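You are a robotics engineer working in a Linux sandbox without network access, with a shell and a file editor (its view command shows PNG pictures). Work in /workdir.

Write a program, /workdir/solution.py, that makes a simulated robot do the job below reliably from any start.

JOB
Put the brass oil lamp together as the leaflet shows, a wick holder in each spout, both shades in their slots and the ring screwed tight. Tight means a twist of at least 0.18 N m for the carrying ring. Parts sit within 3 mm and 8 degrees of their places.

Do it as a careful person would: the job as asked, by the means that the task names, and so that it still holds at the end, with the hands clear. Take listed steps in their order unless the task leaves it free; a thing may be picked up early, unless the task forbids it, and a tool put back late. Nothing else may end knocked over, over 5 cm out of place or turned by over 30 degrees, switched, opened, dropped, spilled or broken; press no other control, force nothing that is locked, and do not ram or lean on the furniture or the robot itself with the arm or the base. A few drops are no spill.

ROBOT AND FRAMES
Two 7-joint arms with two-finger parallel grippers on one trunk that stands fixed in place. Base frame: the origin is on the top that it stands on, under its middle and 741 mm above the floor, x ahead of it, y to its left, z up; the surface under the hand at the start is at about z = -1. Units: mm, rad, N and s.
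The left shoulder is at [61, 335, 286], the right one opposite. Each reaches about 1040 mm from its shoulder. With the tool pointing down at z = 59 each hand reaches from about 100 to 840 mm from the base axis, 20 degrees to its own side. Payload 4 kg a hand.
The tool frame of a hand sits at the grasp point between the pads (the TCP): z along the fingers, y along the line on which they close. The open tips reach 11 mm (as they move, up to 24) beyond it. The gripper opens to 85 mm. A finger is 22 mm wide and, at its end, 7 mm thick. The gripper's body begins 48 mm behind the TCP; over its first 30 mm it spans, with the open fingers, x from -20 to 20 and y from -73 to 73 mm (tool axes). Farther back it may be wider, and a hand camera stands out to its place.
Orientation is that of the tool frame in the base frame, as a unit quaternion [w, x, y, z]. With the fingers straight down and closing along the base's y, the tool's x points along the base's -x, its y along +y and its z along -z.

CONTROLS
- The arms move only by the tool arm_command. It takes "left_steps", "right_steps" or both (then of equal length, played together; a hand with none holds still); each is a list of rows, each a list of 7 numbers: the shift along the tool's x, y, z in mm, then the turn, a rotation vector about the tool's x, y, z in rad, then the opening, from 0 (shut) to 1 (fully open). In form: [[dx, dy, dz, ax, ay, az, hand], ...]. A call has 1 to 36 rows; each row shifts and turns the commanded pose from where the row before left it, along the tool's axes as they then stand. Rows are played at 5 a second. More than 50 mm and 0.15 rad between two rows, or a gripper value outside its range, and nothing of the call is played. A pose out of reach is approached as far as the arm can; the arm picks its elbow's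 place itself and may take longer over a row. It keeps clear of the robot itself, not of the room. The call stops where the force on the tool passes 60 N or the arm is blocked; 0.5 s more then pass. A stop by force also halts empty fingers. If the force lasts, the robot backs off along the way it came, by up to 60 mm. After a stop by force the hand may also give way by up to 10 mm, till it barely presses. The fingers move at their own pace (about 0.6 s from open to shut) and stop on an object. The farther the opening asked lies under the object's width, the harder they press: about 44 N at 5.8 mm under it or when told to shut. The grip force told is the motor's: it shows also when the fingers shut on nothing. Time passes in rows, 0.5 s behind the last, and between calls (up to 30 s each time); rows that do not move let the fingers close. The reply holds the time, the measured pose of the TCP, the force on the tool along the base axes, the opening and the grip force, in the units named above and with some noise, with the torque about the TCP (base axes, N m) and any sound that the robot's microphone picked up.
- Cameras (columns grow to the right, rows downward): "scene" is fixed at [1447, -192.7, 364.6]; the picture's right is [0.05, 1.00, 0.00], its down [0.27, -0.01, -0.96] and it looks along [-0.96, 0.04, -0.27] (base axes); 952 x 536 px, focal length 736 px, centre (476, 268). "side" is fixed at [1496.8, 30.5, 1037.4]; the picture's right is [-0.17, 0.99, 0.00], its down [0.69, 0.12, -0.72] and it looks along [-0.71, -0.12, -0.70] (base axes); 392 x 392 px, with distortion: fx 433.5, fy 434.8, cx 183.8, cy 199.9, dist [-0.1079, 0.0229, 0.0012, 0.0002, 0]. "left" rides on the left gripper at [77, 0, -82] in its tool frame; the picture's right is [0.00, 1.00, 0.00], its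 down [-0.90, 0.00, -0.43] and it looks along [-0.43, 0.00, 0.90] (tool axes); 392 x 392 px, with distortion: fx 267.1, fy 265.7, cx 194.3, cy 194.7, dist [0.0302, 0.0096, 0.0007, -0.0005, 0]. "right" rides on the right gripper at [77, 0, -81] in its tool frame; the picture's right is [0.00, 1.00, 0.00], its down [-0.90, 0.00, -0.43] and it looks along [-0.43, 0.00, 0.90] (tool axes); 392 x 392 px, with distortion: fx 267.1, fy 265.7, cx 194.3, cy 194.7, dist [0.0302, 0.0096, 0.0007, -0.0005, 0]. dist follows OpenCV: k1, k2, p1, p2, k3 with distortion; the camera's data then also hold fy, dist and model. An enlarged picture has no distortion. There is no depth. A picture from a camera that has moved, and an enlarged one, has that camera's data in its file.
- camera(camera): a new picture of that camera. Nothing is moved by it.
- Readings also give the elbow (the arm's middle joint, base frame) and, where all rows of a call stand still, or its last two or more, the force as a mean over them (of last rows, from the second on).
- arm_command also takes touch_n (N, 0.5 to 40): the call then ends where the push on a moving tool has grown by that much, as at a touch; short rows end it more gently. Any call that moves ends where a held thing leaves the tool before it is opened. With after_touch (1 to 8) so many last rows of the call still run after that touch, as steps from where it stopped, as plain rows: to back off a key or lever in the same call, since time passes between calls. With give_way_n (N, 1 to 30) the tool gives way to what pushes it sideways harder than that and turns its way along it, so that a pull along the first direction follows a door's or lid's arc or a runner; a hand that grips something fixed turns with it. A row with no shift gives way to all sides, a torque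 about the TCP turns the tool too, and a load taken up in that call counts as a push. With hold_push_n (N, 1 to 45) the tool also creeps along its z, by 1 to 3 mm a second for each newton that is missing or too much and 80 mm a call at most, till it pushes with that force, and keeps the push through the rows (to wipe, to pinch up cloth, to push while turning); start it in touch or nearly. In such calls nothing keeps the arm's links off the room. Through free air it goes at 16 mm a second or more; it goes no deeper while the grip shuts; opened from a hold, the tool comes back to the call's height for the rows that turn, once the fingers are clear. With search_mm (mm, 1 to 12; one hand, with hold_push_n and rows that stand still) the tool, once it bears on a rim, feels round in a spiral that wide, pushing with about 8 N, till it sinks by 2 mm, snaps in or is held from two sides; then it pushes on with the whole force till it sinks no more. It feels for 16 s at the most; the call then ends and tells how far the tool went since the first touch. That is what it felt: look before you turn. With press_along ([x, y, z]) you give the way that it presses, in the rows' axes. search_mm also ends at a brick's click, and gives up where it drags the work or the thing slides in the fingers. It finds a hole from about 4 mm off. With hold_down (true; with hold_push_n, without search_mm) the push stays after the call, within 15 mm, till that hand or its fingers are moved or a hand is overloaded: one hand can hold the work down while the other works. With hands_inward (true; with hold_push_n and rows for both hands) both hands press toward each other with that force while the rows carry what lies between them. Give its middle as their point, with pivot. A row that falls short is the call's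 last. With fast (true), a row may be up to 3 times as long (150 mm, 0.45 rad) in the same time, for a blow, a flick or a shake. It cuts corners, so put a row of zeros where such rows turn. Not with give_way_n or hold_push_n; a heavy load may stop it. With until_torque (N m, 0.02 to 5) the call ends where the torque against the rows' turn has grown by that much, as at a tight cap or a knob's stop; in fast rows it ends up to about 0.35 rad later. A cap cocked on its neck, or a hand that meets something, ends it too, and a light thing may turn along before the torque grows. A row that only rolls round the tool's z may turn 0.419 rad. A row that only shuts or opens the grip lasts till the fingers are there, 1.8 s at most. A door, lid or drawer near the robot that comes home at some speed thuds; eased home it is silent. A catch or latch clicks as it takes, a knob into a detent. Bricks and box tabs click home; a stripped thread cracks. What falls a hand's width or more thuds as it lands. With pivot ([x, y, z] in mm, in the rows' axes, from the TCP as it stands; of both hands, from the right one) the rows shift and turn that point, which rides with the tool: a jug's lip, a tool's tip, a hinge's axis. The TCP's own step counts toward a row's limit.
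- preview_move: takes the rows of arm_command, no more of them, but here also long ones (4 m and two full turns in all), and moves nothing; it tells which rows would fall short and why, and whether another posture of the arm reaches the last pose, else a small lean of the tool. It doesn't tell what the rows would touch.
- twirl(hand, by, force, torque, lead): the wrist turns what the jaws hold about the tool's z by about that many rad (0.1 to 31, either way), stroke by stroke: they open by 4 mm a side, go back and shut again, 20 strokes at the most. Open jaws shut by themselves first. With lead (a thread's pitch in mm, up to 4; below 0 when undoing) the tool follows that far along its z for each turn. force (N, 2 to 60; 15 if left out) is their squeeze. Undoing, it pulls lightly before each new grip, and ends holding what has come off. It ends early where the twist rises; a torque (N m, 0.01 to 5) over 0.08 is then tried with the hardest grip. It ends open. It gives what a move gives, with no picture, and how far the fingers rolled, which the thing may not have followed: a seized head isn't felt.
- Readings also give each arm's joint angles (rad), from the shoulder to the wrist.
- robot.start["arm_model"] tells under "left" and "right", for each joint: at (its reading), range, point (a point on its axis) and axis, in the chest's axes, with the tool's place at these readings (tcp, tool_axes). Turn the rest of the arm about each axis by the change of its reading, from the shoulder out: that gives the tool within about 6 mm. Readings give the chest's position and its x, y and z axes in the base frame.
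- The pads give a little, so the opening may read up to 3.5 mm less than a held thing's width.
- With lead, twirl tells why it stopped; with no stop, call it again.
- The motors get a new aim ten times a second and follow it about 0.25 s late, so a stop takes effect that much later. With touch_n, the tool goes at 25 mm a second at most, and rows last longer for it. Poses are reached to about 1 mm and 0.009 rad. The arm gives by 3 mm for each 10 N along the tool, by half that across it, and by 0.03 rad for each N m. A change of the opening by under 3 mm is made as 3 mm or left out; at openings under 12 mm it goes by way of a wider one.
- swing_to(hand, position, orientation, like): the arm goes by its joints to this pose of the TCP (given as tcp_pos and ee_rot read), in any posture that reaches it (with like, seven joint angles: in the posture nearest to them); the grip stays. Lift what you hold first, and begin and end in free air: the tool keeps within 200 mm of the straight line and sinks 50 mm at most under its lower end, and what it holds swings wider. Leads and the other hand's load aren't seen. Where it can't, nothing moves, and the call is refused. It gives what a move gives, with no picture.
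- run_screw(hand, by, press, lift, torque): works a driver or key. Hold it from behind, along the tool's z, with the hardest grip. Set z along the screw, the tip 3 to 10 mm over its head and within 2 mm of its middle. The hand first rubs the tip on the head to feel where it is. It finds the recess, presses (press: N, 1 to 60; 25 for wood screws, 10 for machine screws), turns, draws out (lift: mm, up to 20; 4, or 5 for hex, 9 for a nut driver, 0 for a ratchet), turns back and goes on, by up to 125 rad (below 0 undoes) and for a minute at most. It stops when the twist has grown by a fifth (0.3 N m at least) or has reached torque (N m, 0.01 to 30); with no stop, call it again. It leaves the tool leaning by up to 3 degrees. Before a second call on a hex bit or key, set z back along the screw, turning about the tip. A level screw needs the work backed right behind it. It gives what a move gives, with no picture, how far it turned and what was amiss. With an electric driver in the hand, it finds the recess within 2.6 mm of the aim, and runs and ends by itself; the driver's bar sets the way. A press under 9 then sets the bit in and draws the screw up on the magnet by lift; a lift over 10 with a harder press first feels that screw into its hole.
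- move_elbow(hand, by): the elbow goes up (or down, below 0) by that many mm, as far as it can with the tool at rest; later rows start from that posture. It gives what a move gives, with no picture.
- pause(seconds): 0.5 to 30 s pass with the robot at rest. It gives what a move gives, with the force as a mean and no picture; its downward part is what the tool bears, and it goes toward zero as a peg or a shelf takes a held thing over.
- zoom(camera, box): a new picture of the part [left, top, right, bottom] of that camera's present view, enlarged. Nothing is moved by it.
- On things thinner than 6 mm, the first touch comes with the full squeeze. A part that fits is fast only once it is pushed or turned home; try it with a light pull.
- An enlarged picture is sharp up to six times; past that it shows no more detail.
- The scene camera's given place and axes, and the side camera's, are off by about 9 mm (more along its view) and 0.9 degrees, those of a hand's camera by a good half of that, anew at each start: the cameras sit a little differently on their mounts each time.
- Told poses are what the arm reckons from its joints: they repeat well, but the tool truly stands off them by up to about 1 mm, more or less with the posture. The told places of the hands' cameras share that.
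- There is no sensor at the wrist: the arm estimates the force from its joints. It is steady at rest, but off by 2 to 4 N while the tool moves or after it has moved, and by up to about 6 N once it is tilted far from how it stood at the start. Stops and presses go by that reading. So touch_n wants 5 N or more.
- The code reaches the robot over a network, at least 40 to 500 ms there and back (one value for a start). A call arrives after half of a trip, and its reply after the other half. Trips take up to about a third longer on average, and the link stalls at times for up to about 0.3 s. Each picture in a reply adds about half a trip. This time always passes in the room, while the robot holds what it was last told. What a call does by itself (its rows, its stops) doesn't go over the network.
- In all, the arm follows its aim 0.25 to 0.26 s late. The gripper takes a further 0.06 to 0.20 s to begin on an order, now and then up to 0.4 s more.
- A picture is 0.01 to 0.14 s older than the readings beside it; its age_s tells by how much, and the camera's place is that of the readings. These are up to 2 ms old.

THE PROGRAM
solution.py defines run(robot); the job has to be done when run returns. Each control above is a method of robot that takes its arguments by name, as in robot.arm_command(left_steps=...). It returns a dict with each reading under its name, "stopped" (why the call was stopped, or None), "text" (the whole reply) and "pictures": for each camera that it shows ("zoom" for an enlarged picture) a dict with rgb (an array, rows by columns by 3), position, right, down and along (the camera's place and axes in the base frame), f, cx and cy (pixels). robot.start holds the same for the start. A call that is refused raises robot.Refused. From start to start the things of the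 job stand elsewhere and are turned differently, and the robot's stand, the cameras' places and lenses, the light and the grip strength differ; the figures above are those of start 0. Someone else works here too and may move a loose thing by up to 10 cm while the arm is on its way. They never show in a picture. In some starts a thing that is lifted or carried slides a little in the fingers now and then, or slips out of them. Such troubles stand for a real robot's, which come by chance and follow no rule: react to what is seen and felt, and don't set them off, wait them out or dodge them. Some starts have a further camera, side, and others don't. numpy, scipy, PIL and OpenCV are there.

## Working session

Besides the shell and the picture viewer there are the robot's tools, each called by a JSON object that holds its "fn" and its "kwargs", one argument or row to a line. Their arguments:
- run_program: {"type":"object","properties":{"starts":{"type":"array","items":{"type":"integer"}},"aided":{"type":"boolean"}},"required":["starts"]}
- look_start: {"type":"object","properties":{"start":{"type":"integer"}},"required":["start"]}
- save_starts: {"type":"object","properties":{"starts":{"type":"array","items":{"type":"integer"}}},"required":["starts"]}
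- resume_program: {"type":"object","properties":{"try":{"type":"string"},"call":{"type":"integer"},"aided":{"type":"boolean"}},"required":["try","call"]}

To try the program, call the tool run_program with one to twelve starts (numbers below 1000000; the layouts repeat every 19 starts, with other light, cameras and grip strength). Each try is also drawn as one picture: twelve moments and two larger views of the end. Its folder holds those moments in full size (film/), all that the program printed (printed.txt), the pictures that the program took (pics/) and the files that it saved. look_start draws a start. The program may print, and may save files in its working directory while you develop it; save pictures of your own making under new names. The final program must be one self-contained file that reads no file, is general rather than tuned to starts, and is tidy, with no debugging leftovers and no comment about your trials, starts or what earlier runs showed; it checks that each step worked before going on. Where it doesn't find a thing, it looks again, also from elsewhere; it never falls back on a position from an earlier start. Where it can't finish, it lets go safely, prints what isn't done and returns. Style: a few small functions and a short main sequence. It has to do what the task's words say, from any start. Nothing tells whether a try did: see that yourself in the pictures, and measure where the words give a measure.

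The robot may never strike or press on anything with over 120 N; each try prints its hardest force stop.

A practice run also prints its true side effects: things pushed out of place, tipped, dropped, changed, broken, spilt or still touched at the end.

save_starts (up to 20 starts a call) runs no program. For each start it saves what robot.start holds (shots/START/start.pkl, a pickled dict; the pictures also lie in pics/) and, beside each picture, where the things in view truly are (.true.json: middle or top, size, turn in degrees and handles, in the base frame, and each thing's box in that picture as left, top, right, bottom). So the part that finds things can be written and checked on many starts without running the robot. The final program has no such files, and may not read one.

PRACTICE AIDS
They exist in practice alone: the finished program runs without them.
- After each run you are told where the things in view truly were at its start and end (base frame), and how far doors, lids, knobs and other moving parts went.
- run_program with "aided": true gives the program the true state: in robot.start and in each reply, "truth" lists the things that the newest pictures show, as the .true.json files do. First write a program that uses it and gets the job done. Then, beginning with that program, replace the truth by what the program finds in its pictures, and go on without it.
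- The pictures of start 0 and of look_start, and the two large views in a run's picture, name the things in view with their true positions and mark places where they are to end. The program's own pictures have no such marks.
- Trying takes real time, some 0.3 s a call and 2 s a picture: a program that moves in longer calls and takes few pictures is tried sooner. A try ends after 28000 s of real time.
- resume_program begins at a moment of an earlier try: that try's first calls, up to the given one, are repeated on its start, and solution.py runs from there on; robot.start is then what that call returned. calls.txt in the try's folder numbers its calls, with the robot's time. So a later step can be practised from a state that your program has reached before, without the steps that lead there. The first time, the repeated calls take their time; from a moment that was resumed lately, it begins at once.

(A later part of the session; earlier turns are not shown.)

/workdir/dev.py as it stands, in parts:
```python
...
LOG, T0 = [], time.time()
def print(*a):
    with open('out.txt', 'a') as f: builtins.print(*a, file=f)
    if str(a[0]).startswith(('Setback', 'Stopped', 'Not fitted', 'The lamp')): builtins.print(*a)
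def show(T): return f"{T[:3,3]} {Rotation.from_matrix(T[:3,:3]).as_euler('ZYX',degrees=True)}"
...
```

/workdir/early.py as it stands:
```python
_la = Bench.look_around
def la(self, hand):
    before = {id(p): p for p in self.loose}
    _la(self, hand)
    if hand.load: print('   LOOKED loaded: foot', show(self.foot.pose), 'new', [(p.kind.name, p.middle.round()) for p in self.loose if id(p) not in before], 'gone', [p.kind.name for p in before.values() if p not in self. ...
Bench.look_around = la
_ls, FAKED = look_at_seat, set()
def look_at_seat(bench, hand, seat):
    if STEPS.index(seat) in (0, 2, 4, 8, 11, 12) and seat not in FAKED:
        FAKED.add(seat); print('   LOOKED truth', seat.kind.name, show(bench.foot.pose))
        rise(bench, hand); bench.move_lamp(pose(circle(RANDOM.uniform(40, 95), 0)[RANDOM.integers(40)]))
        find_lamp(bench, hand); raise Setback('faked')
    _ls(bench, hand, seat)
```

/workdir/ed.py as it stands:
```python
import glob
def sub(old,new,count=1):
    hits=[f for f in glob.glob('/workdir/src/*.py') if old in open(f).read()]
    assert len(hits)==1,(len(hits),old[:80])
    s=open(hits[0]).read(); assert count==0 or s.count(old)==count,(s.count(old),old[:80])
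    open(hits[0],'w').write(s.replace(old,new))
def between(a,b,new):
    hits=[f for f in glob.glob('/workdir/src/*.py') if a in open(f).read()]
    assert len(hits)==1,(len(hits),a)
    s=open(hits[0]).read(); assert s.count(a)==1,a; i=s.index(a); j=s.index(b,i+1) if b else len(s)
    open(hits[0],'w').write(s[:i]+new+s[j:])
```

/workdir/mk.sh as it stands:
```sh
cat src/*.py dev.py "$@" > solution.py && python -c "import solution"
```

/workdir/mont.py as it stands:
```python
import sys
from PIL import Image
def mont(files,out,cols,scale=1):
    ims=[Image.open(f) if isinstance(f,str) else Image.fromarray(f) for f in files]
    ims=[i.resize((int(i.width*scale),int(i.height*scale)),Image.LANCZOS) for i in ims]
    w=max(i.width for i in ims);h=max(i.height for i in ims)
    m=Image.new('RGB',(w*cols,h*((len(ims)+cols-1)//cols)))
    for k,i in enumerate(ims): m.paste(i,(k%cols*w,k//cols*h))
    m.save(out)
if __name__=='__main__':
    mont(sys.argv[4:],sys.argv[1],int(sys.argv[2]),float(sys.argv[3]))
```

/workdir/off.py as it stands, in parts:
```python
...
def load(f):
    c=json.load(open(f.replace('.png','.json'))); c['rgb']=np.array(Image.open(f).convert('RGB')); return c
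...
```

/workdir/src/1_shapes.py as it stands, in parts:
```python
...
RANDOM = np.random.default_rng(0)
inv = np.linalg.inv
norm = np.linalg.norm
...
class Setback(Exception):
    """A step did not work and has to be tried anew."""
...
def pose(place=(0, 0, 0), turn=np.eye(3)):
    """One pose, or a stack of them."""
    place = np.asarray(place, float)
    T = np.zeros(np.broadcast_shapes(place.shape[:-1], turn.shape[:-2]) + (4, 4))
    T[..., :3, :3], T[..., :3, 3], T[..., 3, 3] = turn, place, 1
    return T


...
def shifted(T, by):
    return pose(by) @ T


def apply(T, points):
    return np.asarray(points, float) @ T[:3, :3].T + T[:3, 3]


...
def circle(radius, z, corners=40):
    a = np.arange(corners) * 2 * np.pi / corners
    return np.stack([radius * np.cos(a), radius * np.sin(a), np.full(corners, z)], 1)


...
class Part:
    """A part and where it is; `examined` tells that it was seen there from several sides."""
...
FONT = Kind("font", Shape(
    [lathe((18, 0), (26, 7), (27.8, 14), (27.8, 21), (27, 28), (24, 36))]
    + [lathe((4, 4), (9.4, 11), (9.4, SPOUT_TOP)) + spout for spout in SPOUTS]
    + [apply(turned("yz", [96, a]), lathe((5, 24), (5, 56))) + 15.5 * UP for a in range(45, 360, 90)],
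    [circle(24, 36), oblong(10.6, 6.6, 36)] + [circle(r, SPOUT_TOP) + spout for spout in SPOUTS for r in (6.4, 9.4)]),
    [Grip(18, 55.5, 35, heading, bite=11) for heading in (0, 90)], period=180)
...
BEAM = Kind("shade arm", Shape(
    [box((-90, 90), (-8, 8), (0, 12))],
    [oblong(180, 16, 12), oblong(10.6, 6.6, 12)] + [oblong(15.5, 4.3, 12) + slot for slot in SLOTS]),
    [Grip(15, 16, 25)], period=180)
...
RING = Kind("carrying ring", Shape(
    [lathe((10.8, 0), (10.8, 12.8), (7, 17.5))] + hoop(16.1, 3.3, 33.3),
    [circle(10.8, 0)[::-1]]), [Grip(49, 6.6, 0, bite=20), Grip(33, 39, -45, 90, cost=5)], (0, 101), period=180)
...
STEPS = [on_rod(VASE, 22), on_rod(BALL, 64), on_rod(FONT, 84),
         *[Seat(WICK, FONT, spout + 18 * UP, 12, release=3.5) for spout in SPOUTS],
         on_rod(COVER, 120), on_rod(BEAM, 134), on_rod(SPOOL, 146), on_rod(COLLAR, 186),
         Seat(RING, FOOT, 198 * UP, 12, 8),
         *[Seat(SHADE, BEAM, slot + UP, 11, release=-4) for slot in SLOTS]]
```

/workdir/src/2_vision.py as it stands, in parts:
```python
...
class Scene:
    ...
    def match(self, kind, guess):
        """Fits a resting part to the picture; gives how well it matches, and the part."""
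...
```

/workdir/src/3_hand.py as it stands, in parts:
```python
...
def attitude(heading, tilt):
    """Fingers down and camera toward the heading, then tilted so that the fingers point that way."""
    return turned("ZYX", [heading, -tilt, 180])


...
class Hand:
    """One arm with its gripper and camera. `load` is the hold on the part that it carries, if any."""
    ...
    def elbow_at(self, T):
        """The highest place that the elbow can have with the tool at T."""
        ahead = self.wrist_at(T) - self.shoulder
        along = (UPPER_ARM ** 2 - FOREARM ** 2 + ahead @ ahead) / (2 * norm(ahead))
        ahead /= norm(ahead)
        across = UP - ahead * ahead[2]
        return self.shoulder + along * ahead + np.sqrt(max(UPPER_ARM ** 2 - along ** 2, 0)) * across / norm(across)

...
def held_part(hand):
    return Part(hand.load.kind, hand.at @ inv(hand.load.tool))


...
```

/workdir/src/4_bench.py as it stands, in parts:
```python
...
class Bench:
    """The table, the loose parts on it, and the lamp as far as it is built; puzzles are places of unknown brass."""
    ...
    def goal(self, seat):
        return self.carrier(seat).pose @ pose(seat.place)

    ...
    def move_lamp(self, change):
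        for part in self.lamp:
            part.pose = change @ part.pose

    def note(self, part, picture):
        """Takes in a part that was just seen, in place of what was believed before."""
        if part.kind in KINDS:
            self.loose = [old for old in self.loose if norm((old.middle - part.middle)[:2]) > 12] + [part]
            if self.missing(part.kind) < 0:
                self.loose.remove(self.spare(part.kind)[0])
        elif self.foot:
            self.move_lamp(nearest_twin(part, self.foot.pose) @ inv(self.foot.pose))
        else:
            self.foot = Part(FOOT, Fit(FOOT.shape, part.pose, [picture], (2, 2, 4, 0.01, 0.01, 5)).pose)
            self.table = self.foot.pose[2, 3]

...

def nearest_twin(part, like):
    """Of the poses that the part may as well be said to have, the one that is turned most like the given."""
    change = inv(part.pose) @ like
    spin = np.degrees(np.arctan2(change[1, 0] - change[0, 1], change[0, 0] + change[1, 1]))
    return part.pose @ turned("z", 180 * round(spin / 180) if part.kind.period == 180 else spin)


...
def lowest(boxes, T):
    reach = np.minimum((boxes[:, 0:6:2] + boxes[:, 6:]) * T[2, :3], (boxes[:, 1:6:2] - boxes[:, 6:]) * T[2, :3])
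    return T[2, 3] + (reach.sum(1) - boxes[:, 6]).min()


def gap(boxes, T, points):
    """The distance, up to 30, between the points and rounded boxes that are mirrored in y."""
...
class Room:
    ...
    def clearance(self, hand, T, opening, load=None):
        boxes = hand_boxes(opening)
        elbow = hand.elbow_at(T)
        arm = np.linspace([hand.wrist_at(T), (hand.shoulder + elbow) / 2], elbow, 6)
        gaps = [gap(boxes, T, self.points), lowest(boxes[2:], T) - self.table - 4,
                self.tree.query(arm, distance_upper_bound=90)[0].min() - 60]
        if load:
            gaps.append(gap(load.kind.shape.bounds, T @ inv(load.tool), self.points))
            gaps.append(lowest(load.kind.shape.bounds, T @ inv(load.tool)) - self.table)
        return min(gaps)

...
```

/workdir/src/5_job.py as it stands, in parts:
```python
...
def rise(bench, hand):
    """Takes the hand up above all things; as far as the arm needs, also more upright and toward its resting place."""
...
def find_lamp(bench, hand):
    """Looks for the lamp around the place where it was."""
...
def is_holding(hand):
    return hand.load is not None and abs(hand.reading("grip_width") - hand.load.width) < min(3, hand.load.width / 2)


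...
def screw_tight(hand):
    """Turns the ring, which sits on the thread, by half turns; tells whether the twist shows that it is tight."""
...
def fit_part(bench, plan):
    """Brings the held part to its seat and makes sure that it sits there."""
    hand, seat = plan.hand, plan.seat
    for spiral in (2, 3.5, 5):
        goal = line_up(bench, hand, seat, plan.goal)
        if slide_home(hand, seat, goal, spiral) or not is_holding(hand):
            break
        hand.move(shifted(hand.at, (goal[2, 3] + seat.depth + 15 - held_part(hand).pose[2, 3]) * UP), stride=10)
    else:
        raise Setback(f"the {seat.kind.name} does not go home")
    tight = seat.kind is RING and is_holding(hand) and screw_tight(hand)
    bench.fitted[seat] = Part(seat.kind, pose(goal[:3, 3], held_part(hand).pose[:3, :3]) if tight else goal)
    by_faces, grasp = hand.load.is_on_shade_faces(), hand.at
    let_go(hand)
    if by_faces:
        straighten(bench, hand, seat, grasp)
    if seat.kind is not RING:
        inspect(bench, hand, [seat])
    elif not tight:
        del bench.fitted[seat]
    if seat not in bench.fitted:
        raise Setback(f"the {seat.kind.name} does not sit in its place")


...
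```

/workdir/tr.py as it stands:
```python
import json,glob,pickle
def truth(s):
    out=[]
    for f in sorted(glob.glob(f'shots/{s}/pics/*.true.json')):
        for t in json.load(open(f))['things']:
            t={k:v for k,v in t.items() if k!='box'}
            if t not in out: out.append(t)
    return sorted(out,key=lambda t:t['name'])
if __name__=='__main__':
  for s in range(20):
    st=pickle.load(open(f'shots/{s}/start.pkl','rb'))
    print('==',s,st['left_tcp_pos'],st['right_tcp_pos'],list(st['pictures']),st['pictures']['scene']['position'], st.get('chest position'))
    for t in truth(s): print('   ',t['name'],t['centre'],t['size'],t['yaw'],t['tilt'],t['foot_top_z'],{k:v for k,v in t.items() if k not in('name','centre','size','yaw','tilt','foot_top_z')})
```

```bash
cd /workdir; for r in runs/034_*; do echo $r; grep "LOOKED" $r/out.txt | sed 's/array//g; s/  */ /g' | cut -c8-170 | head -24; done
```

```text
runs/034_start71
 truth vase [ 327.97 -198.1 -7.42] [100.38 -0. -0. ]
 loaded: foot [ 327.24 -199.53 -7.41] [109.92 0. 0. ] new [] gone [] puzzles 0 pic 41
 truth font [ 325.69 -200.41 -7.41] [120.7 0. 0. ]
 loaded: foot [ 336.96 -129.27 -7.41] [120.7 0. 0. ] new [] gone [] puzzles 0 pic 58
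 loaded: foot [ 336.96 -129.27 -7.41] [120.7 0. 0. ] new [] gone [] puzzles 1 pic 60
 loaded: foot [ 325.99 -198.77 -7.29] [-174.21 0. -0. ] new [] gone [] puzzles 1 pic 63
 truth wick holder [ 326.43 -199.74 -7.29] [120.97 0. 0. ]
 loaded: foot [ 364.2 -273.87 -7.29] [120.97 0. 0. ] new [] gone [] puzzles 1 pic 91
 loaded: foot [ 327.14 -198.61 -7.37] [-149.09 0. -0. ] new [] gone [] puzzles 1 pic 97
runs/034_start75
 truth vase [ 377.54 -208.1 -0.72] [101.94 -0. -0. ]
 loaded: foot [ 377.26 -206.98 -0.54] [23.73 0. -0. ] new [] gone [] puzzles 1 pic 47
 truth font [ 377.35 -207.37 -0.54] [107.9 0. 0. ]
 loaded: foot [ 294.34 -180.39 -0.54] [107.9 0. 0. ] new [] gone [] puzzles 1 pic 63
 loaded: foot [ 378.58 -205.95 -0.77] [115.38 -0. -0. ] new [] gone [] puzzles 1 pic 66
 truth wick holder [ 378.02 -207.33 -0.77] [107.64 0. 0. ]
 loaded: foot [ 344.14 -231.95 -0.77] [107.64 0. 0. ] new [] gone [] puzzles 1 pic 93
 loaded: foot [ 377.43 -207.46 -0.65] [-162.91 0. -0. ] new [] gone [] puzzles 1 pic 98
runs/034_start9
 truth vase [ 244.15 -117.86 -10.52] [12.15 -0. -0. ]
 loaded: foot [ 242.73 -116.67 -10.45] [-2.79 -0. -0. ] new [] gone [] puzzles 0 pic 39
 truth font [ 242.49 -117.3 -10.45] [-43.96 0. 0. ]
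 loaded: foot [242.49 -28.86 -10.45] [-43.96 0. 0. ] new [] gone [] puzzles 0 pic 52
 loaded: foot [242.49 -28.86 -10.45] [-43.96 0. 0. ] new [] gone [] puzzles 0 pic 54
 loaded: foot [ 243.92 -116.1 -10.46] [40.01 -0. 0. ] new [] gone [] puzzles 1 pic 60
 truth wick holder [ 250.17 -112.46 -10.53] [47.72 0. 0. ]
 loaded: foot [ 250.43 -111.88 -10.74] [47.51 0. 0. ] new [] gone [] puzzles 12 pic 300
 truth shade arm [ 249.84 -112.41 -10.74] [136.45 0. 0. ]
 loaded: foot [ 251.7 -112.55 -10.49] [137.78 -0. -0. ] new [] gone [] puzzles 0 pic 323
 truth carrying ring [ 249.51 -112.58 -10.49] [136.34 0. 0. ]
 loaded: foot [ 250.61 -112.34 -10.76] [136.23 -0. 0. ] new [] gone [] puzzles 0 pic 350
 truth shade [ 249.96 -112.95 -10.76] [136.45 0. 0. ]
 loaded: foot [ 251.86 -113.11 -10.57] [135.61 0. 0. ] new [] gone [] puzzles 0 pic 383
```

```bash
cd /workdir && grep -n "^== \|^   seat\|^   home\|^   sits\|^Setback\|^   table" runs/034_start9/out.txt | sed 's/  */ /g' | sed -n '10,34p' | cut -c1-200
```

```text
112: home True [ 1.21 -0.31 1.08]
115: sits ball True [-0.29 1.06 0.78] [ 0.18 -1.06 -0.39] err [-1.51 -0.3 -0.45] true yaw -7.0 tilt 0 pic 49 q [0.92 0.93 0.91 0.9 0.91 0.91 0.92]
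117:== font [ 584.12 -323.49 -10.52] [72.66 0. -0. ] cpu 54 call 210
150:Setback: faked.
163:== font [ 420. -230. -10.52] [-60. 0. 0.] cpu 66 call 298
181: seat [ 242.84 -117.04 73.54] [-42.4 0. 0. ] moved [-1.09 -0.94] 82.4 err [-1.16 -0.04 -0.46] true yaw 139.0 tilt 0 pic 68 q [0.64 0.66 0.65 0.64 0.81 0.72 0.66 0.74 0.89 0.88 0.76 0.73 0.71 0.69]
187: home True [ 7.23 4.55 -0.52]
190: sits font False [-0.71 -6.16 1.17] [-2.54 -1.3 -0.54] err [-8.16 -5.04 -0.46] true yaw -43.0 tilt 0 pic 69 q [0.39 0.51 0.4 0.44 0.45 0.52 0.36]
197: sits font False [-2.44 -8.44 -0.22] [-0.82 1.79 -0.82] err [-8.16 -5.04 -0.46] true yaw -43.0 tilt 0 pic 70 q [0.59 0.45 0.48 0.65 0.47 0.42 0.46]
201: sits font False [-1.18 -6.54 -0.85] [2.41 0.89 0.16] err [-8.16 -5.04 -0.46] true yaw -43.0 tilt 0 pic 71 q [0.38 0.4 0.55 0.55 0.48 0.35 0.43]
205: sits font False [-2.62 -8.04 0.11] [-0.15 -0.39 -3.6 ] err [-8.16 -5.04 -0.46] true yaw -43.0 tilt 0 pic 72 q [0.56 0.67 0.58 0.46 0.49 0.45 0.49]
209: sits font False [-0.45 -6.44 0.24] [ 1.71 -1.68 0.85] err [-8.16 -5.04 -0.46] true yaw -43.0 tilt 0 pic 73 q [0.49 0.55 0.51 0.44 0.38 0.49 0.43]
213: sits font False [-2.82 -8.34 -0.96] [-0.42 -0.55 -1.66] err [-8.16 -5.04 -0.46] true yaw -43.0 tilt 0 pic 74 q [0.71 0.49 0.51 0.53 0.42 0.35 0.4 ]
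217: sits font False [-2.37 -7.32 0.12] [ 1.85 -1.01 -3.6 ] err [-8.16 -5.04 -0.46] true yaw -43.0 tilt 0 pic 75 q [0.47 0.54 0.57 0.45 0.56 0.5 0.54]
221: sits font False [-2.03 -4.86 0.96] [ 0.75 -2.35 -0.21] err [-8.16 -5.04 -0.46] true yaw -43.0 tilt 0 pic 76 q [0.52 0.43 0.51 0.52 0.46 0.46 0.39]
223:Setback: the font does not sit in its place.
305: table -10.5 foot [ 250.95 -113.68 -10.58] [-10.4 -0. -0. ] puzzles [[154.0, -153.0, 4.0], [202.0, -187.0, 4.0], [182.0, -212.0, 4.0], [167.0, -240.0, 4.0], [187.0, -175.0, 4.0], [187.0, -54.0, 4.
306: sits font False [0.78 0.81 1.06] [-5.92 -0.3 -0.09] err [-0.05 -1.67 -0.58] true yaw -43.0 tilt 0 pic 128 q [0.37 0.37 0.36 0.39 0.36 0.4 0.38]
309: sits font False [1.14 1.63 0.17] [-6.34 -0.2 -0.36] err [-0.05 -1.67 -0.58] true yaw -43.0 tilt 0 pic 129 q [0.36 0.37 0.38 0.39 0.37 0.37 0.38]
313: sits font False [0.38 2.48 0.51] [-14.6 -0.37 0.11] err [-0.05 -1.67 -0.58] true yaw -43.0 tilt 0 pic 130 q [0.39 0.4 0.39 0.42 0.39 0.46 0.41]
317: sits font False [0.13 1.81 0.54] [-0.8 -0.27 -0.11] err [-0.05 -1.67 -0.58] true yaw -43.0 tilt 0 pic 131 q [0.41 0.41 0.42 0.42 0.42 0.4 0.39]
321: sits font False [0.66 1.48 0.42] [-6.82 0.02 0.2 ] err [-0.05 -1.67 -0.58] true yaw -43.0 tilt 0 pic 132 q [0.44 0.43 0.41 0.44 0.41 0.43 0.43]
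325: sits font False [0.31 1.87 0.28] [-9.88 0. -0.17] err [-0.05 -1.67 -0.58] true yaw -43.0 tilt 0 pic 133 q [0.36 0.36 0.36 0.36 0.36 0.39 0.38]
329: sits font False [0.06 2.14 0.68] [ 1.77 -0.27 -0.63] err [-0.05 -1.67 -0.58] true yaw -43.0 tilt 0 pic 134 q [0.4 0.4 0.4 0.4 0.4 0.38 0.39]
333: sits font False [1.07 0.99 1.28] [-10.46 0.09 -0.18] err [-0.05 -1.67 -0.58] true yaw -43.0 tilt 0 pic 135 q [0.39 0.39 0.4 0.38 0.4 0.42 0.39]
```

```bash
cd /workdir && sed -n '176,187p' runs/034_start9/out.txt | sed 's/  */ /g; s/ q \[[^]]*\]//' | cut -c1-330; grep -n "^   sits font True\|^   table" runs/034_start9/out.txt | cut -c1-90; for r in runs/031_* runs/021_* runs/020_* runs/019_* runs/016_*; do awk -v r=$(basename $r) '/^== /{k=$2} /^   home/{gsub(/[\[\]]/," "); if (($3*$3+$4*$4)>9) printf "%s %s %s %.1f; ", r,k,$2,sqrt($3*$3+$4*$4)}' $r/out.txt; done
```

```text
 took [ 420.06 -229.17 -10.79] [-60.11 0. 0. ] err [ 0.06 -0.17 -0.79] true yaw 120.0 tilt 0 pic 66
#321 t469.5 follow l [ 342.7 -138.1 118. ] [-100.52 -35.11 -179.82] w 54.7 F [3.2, 2.7, -5.1] Mz -0.2
#323 t472.0 follow l [ 308.2 -104.6 258.6] [-123.62 -35.57 179.28] w 54.7 F [2.8, 1.5, -5.0] Mz 0.06
#325 t474.0 follow l [284. -81.4 249.4] [-139.32 -35.2 179.86] w 54.7 F [2.6, 2.9, -3.0] Mz 0.21
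 in hand moved [-0.18 -0. -0.18] [ 0.03 -0.48 -0.01] err [-0.7 0.43 -1.06] true yaw 40.0 tilt 0 pic 67
 seat [ 242.84 -117.04 73.54] [-42.4 0. 0. ] moved [-1.09 -0.94] 82.4 err [-1.16 -0.04 -0.46] true yaw 139.0 tilt 0 pic 68
#329 t480.4 settle l [ 246.1 -120.7 231.6] [138.04 -35.99 179.82] w 54.7 F [1.2, 1.8, -5.7] Mz 0.32
#330 t484.2 lower l [ 246.8 -120.8 203.3] [138.04 -35.99 179.82] w 54.7 F [0.5, -0.3, -4.0] Mz 0.34
#331 t489.0 lower l [ 247.3 -120.4 115.3] [138.19 -35.83 179.84] w 54.7 F [-0.9, 0.0, -5.9] Mz 0.02 stopped in row 20 (left hand): the force on the tool changed by as much as was asked; the commanded pose now lies on the row's line, as far along as the tool got
#332 t507.1 stay l [ 253.8 -115.6 98.4] [138.84 -36.06 179.72] w 54.7 F [-1.4, 0.1, 3.4] Mz 0.05 the left tool went since the first touch: [6.4, 5.3, -0.5]
#333 t508.1 lower l [ 253.9 -115.8 98.4] [137.73 -36.1 179.97] w 54.7 F [-0.7, 0.3, 4.5] Mz 0.08
 home True [ 7.23 4.55 -0.52]
14:   table -8.8 foot [ 244.15 -117.86   -8.82] [12.15 -0.   -0.  ] puzzles [] missing [] 
305:   table -10.5 foot [ 250.95 -113.68  -10.58] [-10.4  -0.   -0. ] puzzles [[154.0, -15
431:   table -10.5 foot [ 249.53 -112.94  -10.64] [14.93 -0.   -0.  ] puzzles [[149.0, -14
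557:   table -10.5 foot [ 253.02 -118.44  -10.6 ] [79.85 -0.    0.  ] puzzles [[148.0, -16
670:   table -10.5 foot [ 248.77 -113.57  -10.53] [58.18 -0.    0.  ] puzzles [[204.0, -21
671:   sits font True [ 2.13 -1.12  0.77] [-10.33  -0.27  -0.16] err [-2.23 -1.57 -0.53] t
1022:   table -10.5 foot [ 250.61 -112.34  -10.76] [136.23  -0.     0.  ] puzzles [] missi
021_start12 shade True 4.1; 020_start16 vase False 4.3; 020_start16 vase False 8.6; 020_start16 vase False 5.2; 020_start2 vase True 3.3; 020_start2 shade True 3.4; 019_start39 shade True 3.7; 
```

```bash
cd /workdir && python - <<'E'
import glob,re,collections
res=collections.defaultdict(list)
for f in sorted(glob.glob('runs/0[123][0-9]_*/out.txt')):
    if int(f[5:8])<13: continue
    k=None; prev=None; pend=[]
    for l in open(f):
        if l.startswith('== '): k=l[3:].split('[')[0].strip()
        m=re.match(r'#\d+ t[\d.]+ (\w+) \w \[([^\]]*)\]',l)
        if m:
            p=[float(x) for x in m.group(2).split()]
            if 'first touch' in l: pend.append((prev[2],p[2],((p[0]-prev[0])**2+(p[1]-prev[1])**2)**.5))
            prev=p
        if l.startswith('   home'):
            z=float(l.split('[')[1].rstrip(']\n').split()[2]); base=prev[2]-z
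            for a,b,d in pend: res[k].append(f'{a-base:.0f}>{b-base:.0f}({d:.0f})')
            pend=[]
for k,v in res.items(): print(k,len(v),' '.join(v[:45]))
E
```

```text
font 4 17>1(1) 46>1(1) 99>18(1) 16>-1(8)
shade arm 3 56>-0(0) 33>0(0) 57>5(0)
wick holder 8 7>6(1) 6>6(1) 6>5(1) 7>6(1) 7>7(4) 8>7(4) 7>7(3) 12>2(1)
shade 27 12>1(3) 18>18(2) 18>18(2) 17>17(5) 16>5(3) 17>16(2) 16>15(2) 15>13(1) 14>12(5) 13>11(7) 11>10(5) 16>14(1) 14>9(1) 8>7(1) 7>6(1) 16>4(2) 16>5(3) 12>1(3) 14>4(3) 17>6(3) 15>4(2) 7>6(0) 17>6(2) 11>-1(2) 11>1(1) 15>4(3) 15>4(2)
vase 6 188>186(1) 186>185(2) 185>184(8) 186>185(5) 140>61(1) 70>-2(1)
collar 1 3>-3(1)
```

```bash
cd /workdir && python - <<'E'
import sys; sys.path.insert(0,'/workdir')
from ed import *
sub('''            self.move_lamp(nearest_twin(part, self.foot.pose) @ inv(self.foot.pose))
''','''            period = max({FONT: 90, BEAM: 180}.get(piece.kind, 15) for piece in self.lamp)
            self.move_lamp(nearest_twin(part, self.foot.pose, period) @ inv(self.foot.pose))
''')
sub('''def nearest_twin(part, like):
    """Of the poses that the part may as well be said to have, the one that is turned most like the given."""
    change = inv(part.pose) @ like
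''','''def nearest_twin(part, like, period=None):
    """Of the poses that the part may as well be said to have, the one that is turned most like the given."""
    change, period = inv(part.pose) @ like, period or part.kind.period
''')
sub('''180 * round(spin / 180) if part.kind.period == 180 else spin)''','''period * round(spin / period) if period >= 90 else spin)''')
sub('''    tight = seat.kind is RING and is_holding(hand) and screw_tight(hand)
    bench.fitted[seat] = Part(seat.kind, pose(goal[:3, 3], held_part(hand).pose[:3, :3]) if tight else goal)
''','''    drag = (held_part(hand).pose - goal)[:3, 3] * [1, 1, 0]
    tight = seat.kind is RING and is_holding(hand) and screw_tight(hand)
    bench.fitted[seat] = Part(seat.kind, pose(goal[:3, 3], held_part(hand).pose[:3, :3]) if tight else goal)
    if norm(drag) > 4:
        bench.move_lamp(pose(drag))
''')
E
cat > early.py <<'E'
_la = Bench.look_around
def la(self, hand):
    _la(self, hand)
    if hand.load: print('   LOOKED loaded: foot', show(self.foot.pose), 'puzzles', len(self.puzzles), 'pic', len(LOG) - 1)
Bench.look_around = la
_ls, FAKED = look_at_seat, set()
def look_at_seat(bench, hand, seat):
    if STEPS.index(seat) in (0, 2, 4, 6, 8, 13) and seat not in FAKED:
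        FAKED.add(seat); print('   LOOKED truth', seat.kind.name, show(bench.foot.pose))
        rise(bench, hand); bench.move_lamp(pose(circle(RANDOM.uniform(40, 95), 0)[RANDOM.integers(40)]))
        find_lamp(bench, hand); raise Setback('faked')
    _ls(bench, hand, seat)
E
awk 'length>120' src/*.py; sh mk.sh && timeout 560 python mock.py 1005 lamp:5 | tail -5; sh mk.sh early.py
```

```text
Setback: the lamp is not where it was.
The lamp is put together.
```

{"fn": "run_program", "kwargs": {
  "starts": [75,71,1],
  "aided": true
}}

```text
start 75: the program ran to its end; ended at 1526 s after 1450 calls; force stops 0; side effects: none; picture: runs/035_start75/film.png
truly, at the start (base frame, mm): lamp foot middle [378.0, -207.0, 104.0], turned 107.0 degrees; vase turning middle [496.0, -354.0, 20.0], turned 163.0 degrees; ball turning middle [302.0, 9.0, 9.0], turned -153.0 degrees; oil font middle [549.0, -494.0, 17.0], turned 81.0 degrees; wick holder middle [304.0, 116.0, 18.0], turned -46.0 degrees; wick holder middle [328.0, -57.0, 18.0], turned -111.0 degrees; wick holder middle [236.0, -223.0, 18.0], turned -74.0 degrees; wick holder middle [281.0, -77.0, 18.0], turned -113.0 degrees; font cover middle [583.0, -201.0, 6.0], turned -90.0 degrees; shade arm middle [727.0, -432.0, 5.0], turned 167.0 degrees; lamp shade middle [221.0, 67.0, 39.0], turned 158.0 degrees; spool turning middle [249.0, 159.0, 19.0], turned 7.0 degrees; wooden collar middle [473.0, -86.0, 5.0], turned -144.0 degrees; carrying ring middle [390.0, 14.0, 7.0], turned 30.0 degrees; oil lamp leaflet middle [331.0, -597.0, 132.0], turned 139.0 degrees; shade block middle [188.0, 81.0, 7.0], turned 158.0 degrees
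truly, at the end (base frame, mm): lamp foot middle [379.0, -206.0, 104.0], turned 107.0 degrees; vase turning middle [379.0, -205.0, 42.0], turned 149.0 degrees; ball turning middle [379.0, -205.0, 73.0], turned -121.0 degrees; oil font middle [379.0, -206.0, 101.0], turned 107.0 degrees; wick holder middle [434.0, -235.0, 120.0], turned -115.0 degrees; wick holder middle [324.0, -177.0, 120.0], turned -123.0 degrees; wick holder middle [350.0, -261.0, 120.0], turned -70.0 degrees; wick holder middle [408.0, -152.0, 120.0], turned -124.0 degrees; font cover middle [378.0, -205.0, 126.0], turned -88.0 degrees; shade arm middle [379.0, -206.0, 139.0], turned 107.0 degrees; lamp shade middle [358.0, -137.0, 169.0], turned 107.0 degrees; lamp shade middle [399.0, -274.0, 169.0], turned 107.0 degrees; spool turning middle [379.0, -205.0, 165.0], turned 24.0 degrees; wooden collar middle [378.0, -205.0, 191.0], turned -142.0 degrees; carrying ring middle [379.0, -206.0, 224.0], turned 55.0 degrees; oil lamp leaflet middle [331.0, -597.0, 132.0], turned 139.0 degrees
Setback: faked.
Setback: faked.
Setback: faked.
Setback: faked.
Setback: faked.
Setback: the shade arm is not in the hand.
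Setback: faked.
The lamp is put together.

start 71: the program ran to its end; ended at 1395 s after 1203 calls; force stops 0; side effects: none; picture: runs/035_start71/film.png
truly, at the start (base frame, mm): lamp foot middle [326.0, -198.0, 98.0], turned 120.0 degrees; vase turning middle [366.0, -368.0, 14.0], turned 66.0 degrees; ball turning middle [344.0, -58.0, 3.0], turned -69.0 degrees; oil font middle [460.0, -525.0, 11.0], turned 62.0 degrees; wick holder middle [253.0, -6.0, 11.0], turned -124.0 degrees; wick holder middle [115.0, 227.0, 11.0], turned 77.0 degrees; wick holder middle [272.0, -91.0, 11.0], turned 5.0 degrees; wick holder middle [189.0, -179.0, 11.0], turned -88.0 degrees; font cover middle [445.0, -345.0, 0.0], turned -176.0 degrees; shade arm middle [562.0, -266.0, -1.0], turned 121.0 degrees; lamp shade middle [223.0, 65.0, 32.0], turned 128.0 degrees; lamp shade middle [179.0, 122.0, 32.0], turned 128.0 degrees; spool turning middle [221.0, -246.0, 13.0], turned 24.0 degrees; wooden collar middle [268.0, 106.0, -1.0], turned 23.0 degrees; carrying ring middle [342.0, 27.0, 1.0], turned 9.0 degrees; oil lamp leaflet middle [229.0, -583.0, 126.0], turned 129.0 degrees
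truly, at the end (base frame, mm): lamp foot middle [327.0, -198.0, 98.0], turned 119.0 degrees; vase turning middle [327.0, -197.0, 36.0], turned 1.0 degrees; ball turning middle [326.0, -199.0, 67.0], turned -54.0 degrees; oil font middle [327.0, -198.0, 95.0], turned 119.0 degrees; wick holder middle [267.0, -181.0, 113.0], turned -106.0 degrees; wick holder middle [386.0, -215.0, 113.0], turned 2.0 degrees; wick holder middle [310.0, -258.0, 113.0], turned 4.0 degrees; wick holder middle [343.0, -138.0, 113.0], turned -106.0 degrees; font cover middle [326.0, -198.0, 120.0], turned -177.0 degrees; shade arm middle [326.0, -198.0, 133.0], turned 120.0 degrees; lamp shade middle [291.0, -135.0, 162.0], turned 119.0 degrees; lamp shade middle [362.0, -262.0, 162.0], turned -60.0 degrees; spool turning middle [326.0, -198.0, 159.0], turned 23.0 degrees; wooden collar middle [326.0, -198.0, 185.0], turned 38.0 degrees; carrying ring middle [327.0, -198.0, 218.0], turned -114.0 degrees; oil lamp leaflet middle [229.0, -583.0, 126.0], turned 129.0 degrees
Setback: faked.
Setback: faked.
Setback: faked.
Setback: faked.
Setback: faked.
Setback: faked.
The lamp is put together.

start 1: the program ran to its end; ended at 1751 s after 1784 calls; force stops 0; side effects: lamp font on the floor; picture: runs/035_start1/film.png
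truly, at the start (base frame, mm): lamp foot middle [171.0, -132.0, 96.0], turned 90.0 degrees; vase turning middle [-2.0, -217.0, 12.0], turned -51.0 degrees; ball turning middle [198.0, 316.0, 1.0], turned 62.0 degrees; oil font middle [177.0, -419.0, 9.0], turned -84.0 degrees; wick holder middle [78.0, -53.0, 10.0], turned -162.0 degrees; wick holder middle [191.0, 261.0, 10.0], turned -110.0 degrees; wick holder middle [165.0, -2.0, 10.0], turned -158.0 degrees; wick holder middle [7.0, -88.0, 10.0], turned -37.0 degrees; font cover middle [286.0, -476.0, -2.0], turned 133.0 degrees; shade arm middle [315.0, -223.0, -3.0], turned -93.0 degrees; lamp shade middle [172.0, 85.0, 31.0], turned 107.0 degrees; lamp shade middle [152.0, 154.0, 31.0], turned 107.0 degrees; spool turning middle [244.0, 238.0, 11.0], turned 154.0 degrees; wooden collar middle [279.0, -53.0, -3.0], turned 21.0 degrees; carrying ring middle [305.0, 317.0, -1.0], turned -137.0 degrees
truly, at the end (base frame, mm): lamp foot middle [171.0, -132.0, 96.0], turned 90.0 degrees; vase turning middle [170.0, -132.0, 34.0], turned -63.0 degrees; ball turning middle [170.0, -132.0, 65.0], turned 49.0 degrees; oil font middle [759.0, -746.0, -731.0], turned 30.0 degrees; wick holder middle [78.0, -53.0, 10.0], turned -162.0 degrees; wick holder middle [191.0, 261.0, 10.0], turned -110.0 degrees; wick holder middle [165.0, -2.0, 10.0], turned -158.0 degrees; wick holder middle [7.0, -88.0, 10.0], turned -37.0 degrees; font cover middle [286.0, -476.0, -2.0], turned 133.0 degrees; shade arm middle [315.0, -223.0, -3.0], turned -93.0 degrees; lamp shade middle [172.0, 85.0, 31.0], turned 107.0 degrees; lamp shade middle [152.0, 154.0, 31.0], turned 107.0 degrees; spool turning middle [244.0, 238.0,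 11.0], turned 154.0 degrees; wooden collar middle [279.0, -53.0, -3.0], turned 21.0 degrees; carrying ring middle [305.0, 317.0, -1.0], turned -137.0 degrees
Setback: faked.
Setback: faked.
Not fitted: font, wick holder, wick holder, wick holder, wick holder, font cover, shade arm, spool, collar, carrying ring, shade, shade.
```

```bash
cd /workdir && for r in runs/035_*; do echo $r; grep "LOOKED" $r/out.txt | sed 's/ LOOKED//; s/loaded: foot//; s/ *-\?0\. *-\?0\. *\]/]/; s/puzzles.*//; s/  */ /g' | tr '\n' ' ' | sed 's/truth/\n/g' | cut -c1-200; echo; done
```

```text
runs/035_start1
 
 vase [ 172.34 -128.64 -9.42] [63.08]  [ 171.5 -133.26 -9.29] [63.08]   
 font [ 170.27 -132.8 -9.29] [89.48]  [ 223.84 -105.51 -9.29] [89.48]   [ 223.84 -105.51 -9.29] [89.48]   [ 170.53 -131.03 -9.28] [89.48]  

runs/035_start71
 
 vase [ 327.95 -198.3 -7.32] [100.27]  [ 327.32 -199.76 -7.16] [100.27]   
 font [ 325.64 -198.98 -7.16] [120.25]  [ 338.45 -118.09 -7.16] [120.25]   [ 338.45 -118.09 -7.16] [120.25]   [ 327.03 -196.87 -7.19] [120.25]   
 wick holder [ 326.43 -199.05 -7.19] [120.17]  [ 377.99 -225.32 -7.19] [120.17]   [ 377.99 -225.32 -7.19] [120.17]   [ 326.87 -199.07 -7.15] [119.87]   
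 wick holder [ 326.48 -199.93 -7.15] [119.87]  [ 327.32 -197.62 -7.28] [119.62]   
 shade arm [ 325.96 -198.72 -7.28] [119.97]  [ 327.32 -199.46 -7.29] [120.45]   
 shade [ 326.05 -198.14 -7.29] [119.4]  [ 338.32 -275.62 -7.29] [119.4]   [ 326.71 -197.92 -7.29] [119.32]  

runs/035_start75
 
 vase [ 378.48 -208.36 -0.72] [59.46]  [ 378.28 -207.33 -0.65] [59.46]   
 font [ 378.21 -205.86 -0.65] [107.41]  [ 435.28 -214.9 -0.65] [107.41]   [ 435.28 -214.9 -0.65] [107.41]   [ 379.7 -206.44 -0.5 ] [107.41]   
 wick holder [ 378.69 -206.71 -0.5 ] [106.83]  [ 411.02 -270.16 -0.5 ] [106.83]   [ 379.65 -205.5 -0.62] [106.99]   
 wick holder [ 379.8 -206.52 -0.62] [106.99]  [ 368.57 -277.4 -0.62] [106.99]   [ 378.77 -205.11 -0.6 ] [107.38]   
 shade arm [ 378.52 -205.65 -0.6 ] [106.95]  [ 414.48 -276.23 -0.6 ] [106.95]   [ 379.31 -205.48 -0.7 ] [106.8]   
 shade [ 379.19 -205.49 -0.7 ] [106.22]  [ 322.65 -148.94 -0.7 ] [106.22]   [ 379.3 -205.44 -1.08] [106.13]  
```

```bash
cd /workdir; n=$(grep -n "LOOKED truth font" runs/035_start1/out.txt | cut -d: -f1); sed -n "$((n-3)),$((n+30))p" runs/035_start1/out.txt | sed 's/  */ /g; s/ q \[[^]]*\]//; s/ Mz [-0-9.]*//' | cut -c1-170
```

```text
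#246 t313.3 follow r [ 222.1 -217.6 260.8] [-178.7 -35.28 -179.93] w 55.5 F [0.1, 0.8, -3.5]
#248 t314.8 follow r [ 223. -133.3 250.5] [ 179.56 -35.17 -179.74] w 55.5 F [0.0, -0.4, -3.4]
 in hand moved [ 0.19 -0.59 -0.18] [ 0.15 -0.36 -0.63] err [ 0.37 0.78 -0.71] true yaw -90.0 tilt 0 pic 60
 LOOKED truth font [ 170.27 -132.8 -9.29] [89.48 0. 0. ]
#250 preview 12 right hand would fall short: row 11, 12 (row 11: joint 6, 7 at its end (1 is at the shoulder); short by 9.0 mm and 0.0 rad; another posture of the arm rea
#251 preview 12 right hand would fall short: row 11, 12 (row 11: joint 6, 7 at its end (1 is at the shoulder); short by 9.0 mm and 0.0 rad; another posture of the arm rea
#252 preview 12 right hand would fall short: row 11, 12 (row 11: joint 6, 7 at its end (1 is at the shoulder); short by 9.0 mm and 0.0 rad; another posture of the arm rea
#253 preview 12 right hand would fall short: row 11, 12 (row 11: joint 6, 7 at its end (1 is at the shoulder); short by 9.0 mm and 0.0 rad; another posture of the arm rea
#254 preview 12 right hand would fall short: row 11, 12 (row 11: joint 6, 7 at its end (1 is at the shoulder); short by 9.0 mm and 0.0 rad; another posture of the arm rea
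#255 preview 12 right hand would fall short: row 11, 12 (row 11: joint 6, 7 at its end (1 is at the shoulder); short by 9.0 mm and 0.0 rad; another posture of the arm rea
#256 preview 12 right hand would fall short: row 11, 12 (row 11: joint 6, 7 at its end (1 is at the shoulder); short by 9.0 mm and 0.0 rad; another posture of the arm rea
#257 preview 12 right hand would fall short: row 11, 12 (row 11: joint 6, 7 at its end (1 is at the shoulder); short by 9.0 mm and 0.0 rad; another posture of the arm rea
#258 preview 12 right hand would fall short: row 11, 12 (row 11: joint 6, 7 at its end (1 is at the shoulder); short by 9.0 mm and 0.0 rad; another posture of the arm rea
#259 preview 12 right hand would fall short: row 11, 12 (row 11: joint 6, 7 at its end (1 is at the shoulder); short by 9.0 mm and 0.0 rad; another posture of the arm rea
#262 t321.2 follow r [ 246.4 -198.1 360.4] [ 179.69 -35.17 -179.78] w 55.5 F [-0.6, 1.1, -4.6]
#263 preview 12 right hand would fall short: row 3, 4, 5, 6, 7, 8, 9, 10, 11, 12 (row 3: joint 6, 7 at its end (1 is at the shoulder); short by 12.0 mm and 0.192 rad; ano
#266 t323.6 follow r [ 268.3 -179.6 359.7] [-136.51 -30.77 179.83] w 55.5 F [-2.3, -0.5, -3.8]
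#268 t325.5 follow r [ 288.9 -160.6 359.5] [ -93.39 -27.24 -179.76] w 55.5 F [0.1, -1.6, -2.1]
#270 t327.4 follow r [ 311.3 -142.6 360.9] [ -49.77 -22.93 -179.79] w 55.5 F [-1.1, -2.2, -0.3]
#272 t330.0 follow r [ 342.7 -115.1 359.7] [ 15.45 -16.95 -179.98] w 55.5 F [-1.1, -3.2, -2.7]
#274 t331.5 follow r [ 354.3 -105.4 359.5] [ 37.3 -14.71 179.76] w 55.5 F [-1.6, -2.0, -3.1]
 LOOKED loaded: foot [ 223.84 -105.51 -9.29] [89.48 0. 0. ] puzzles 0 pic 63
#280 t336.4 follow r [226.2 -4.3 359.6] [ 62.81 -14.73 179.89] w 55.5 F [1.1, -0.6, -2.4]
#282 t337.7 follow r [194.6 21.2 360.7] [ 69.06 -15.14 179.91] w 55.5 F [-0.1, -1.0, -2.5]
 LOOKED loaded: foot [ 223.84 -105.51 -9.29] [89.48 0. 0. ] puzzles 0 pic 65
#287 t341.6 follow r [ 107.8 -162.7 359.1] [ 74.23 -15.41 -179.83] w 55.5 F [0.9, 0.9, -1.8]
#289 t342.5 follow r [ 106.1 -160.6 360. ] [ 74.59 -14.75 -179.97] w 55.5 F [-1.0, -2.0, -1.8]
 LOOKED loaded: foot [ 170.53 -131.03 -9.28] [89.48 -0. -0. ] puzzles 0 pic 68
 !! advance faked
Setback: faked.
#295 t347.2 follow r [ 121.8 -255. 415.7] [ 101.58 -18.81 -179.95] w 55.5 F [-1.4, -1.0, -4.8]
#297 t353.2 follow r [ 147.6 -387.4 415.9] [139.39 -26.45 178.79] w 55.5 F [5.2, 27.3, 0.2] the right upper arm leant on something, up to 36 N
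#299 t355.1 follow r [ 155.9 -456.3 340.9] [ 160.69 -27.24 -178.03] w 0.0 F [-0.5, 2.1, 2.7] the right upper arm leant on something, up to 38 N heard: thud stopped in row
#300 t356.5 stay r [ 155.8 -456.3 340.7] [ 160.67 -27.11 -177.93] w 69.2 F [-0.6, 0.6, 1.8] heard: thud
```

```bash
cd /workdir && python - <<'E'
import sys; sys.path.insert(0,'/workdir')
from ed import *
sub('''            gaps.append(gap(load.kind.shape.bounds, T @ inv(load.tool), self.points))
            gaps.append(lowest(load.kind.shape.bounds, T @ inv(load.tool)) - self.table)
''','''            shape, at, upper_arm = load.kind.shape, T @ inv(load.tool), np.linspace(hand.shoulder, elbow, 12)
            gaps += [gap(shape.bounds, at, self.points), lowest(shape.bounds, at) - self.table,
                     norm(upper_arm - apply(at, shape.middle), axis=1).min() - shape.radius - 60]
''')
E
grep -l "leant on" runs/*/out.txt | tr '\n' ' '; echo; grep -h "leant on" runs/0[23]*/out.txt runs/01[6-9]*/out.txt | sed 's/  */ /g; s/ Mz [-0-9.]*//' | cut -c1-220 | head; python - <<'E'
from off import *
import pickle
r=SimpleNamespace(start=pickle.load(open('/workdir/shots/1005/start.pkl','rb')))
h=Hand(r,'right')
for p,a in (((121.8,-255,415.7),(101.6,18.8)),((135,-320,416),(120,22)),((147.6,-387.4,415.9),(139.4,26.5)),((222,-217,260),(-179,35))):
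    T=shifted(attitude(*a),p); e=h.elbow_at(T); print(e, norm(np.linspace(h.shoulder,e,12)-apply(T,(0,0,5)),axis=1).min()-FONT.shape.radius-60)
E
```

```text
runs/007_start19/out.txt runs/015_start12/out.txt runs/015_start18/out.txt runs/015_start4/out.txt runs/019_start29/out.txt runs/020_start2/out.txt runs/035_start1/out.txt 
#70 t105.0 follow r [ 740.3 -202. 73. ] [ -29.38 -52.46 -178.8 ] w 52.4 F [-3.2, 0.5, 0.8] q [ 0.9 1.1 0.7 1.6 0.9 0.2 -2. ] the right wrist leant on something, up to 47 N stopped in row 5 (right hand): the arm was block
#720 t1006.2 take l [681. -47.5 56.1] [ -40.98 -15.21 -127.78] w 16.0 F [1.7, 4.3, -2.7] q [ 1. 1.3 0.2 0.8 0.8 1.2 -0.7] the left wrist leant on something, up to 26 N heard: thud
#724 t1010.9 stay l [680.6 -47.6 56.8] [ -41.23 -15.34 -127.64] w 28.9 F [2.2, 2.8, 0.3] q [ 1. 1.3 0.2 0.8 0.8 1.2 -0.7] the left wrist leant on something, up to 6 N
#726 t1013.3 let_go l [641.8 -78. 107.7] [ -41.25 -15.52 -127.84] w 28.9 F [3.5, 3.4, 0.3] q [ 1. 1.2 0.2 0.8 0.8 1.3 -0.7] the left wrist leant on something, up to 7 N heard: thud, thud
#297 t353.2 follow r [ 147.6 -387.4 415.9] [139.39 -26.45 178.79] w 55.5 F [5.2, 27.3, 0.2] q [ 0.9 -0.5 0.9 1.8 0.1 2. 2.3] the right upper arm leant on something, up to 36 N
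#299 t355.1 follow r [ 155.9 -456.3 340.9] [ 160.69 -27.24 -178.03] w 0.0 F [-0.5, 2.1, 2.7] q [ 1.2 -0.5 1.2 1.9 0.3 1.9 2.7] the right upper arm leant on something, up to 38 N heard: thud stopped in row 5 (right hand):
#389 t512.5 take r [ 797.3 -228.3 24. ] [ 77.45 -25.41 179.92] w 27.6 F [-2.0, 2.0, 2.8] q [-0.1 1.4 -0.5 0.5 0.1 1.2 1.4] the right upper arm leant on something, up to 8 N
#390 t513.6 stay r [ 797.7 -229.1 26. ] [ 77.3 -25.34 179.86] w 16.1 F [-0.5, 1.7, 3.4] q [-0.1 1.4 -0.5 0.5 0.1 1.2 1.4] the right upper arm leant on something, up to 19 N
#391 t515.6 take r [ 791. -253.2 91.4] [ 77.37 -24.69 -179.64] w 16.1 F [-2.0, 1.6, -0.3] q [-0.2 1.3 -0.5 0.5 0.1 1.3 1.4] the right upper arm leant on something, up to 8 N
[-153.89 -270.28  643.67] 1.7747136970948958
[ -65.7  -244.44  678.58] -21.831986272694976
[   3.34 -286.64  700.91] -9.78759347637073
[ 156.64 -296.98  694.43] 65.1169754304815
```

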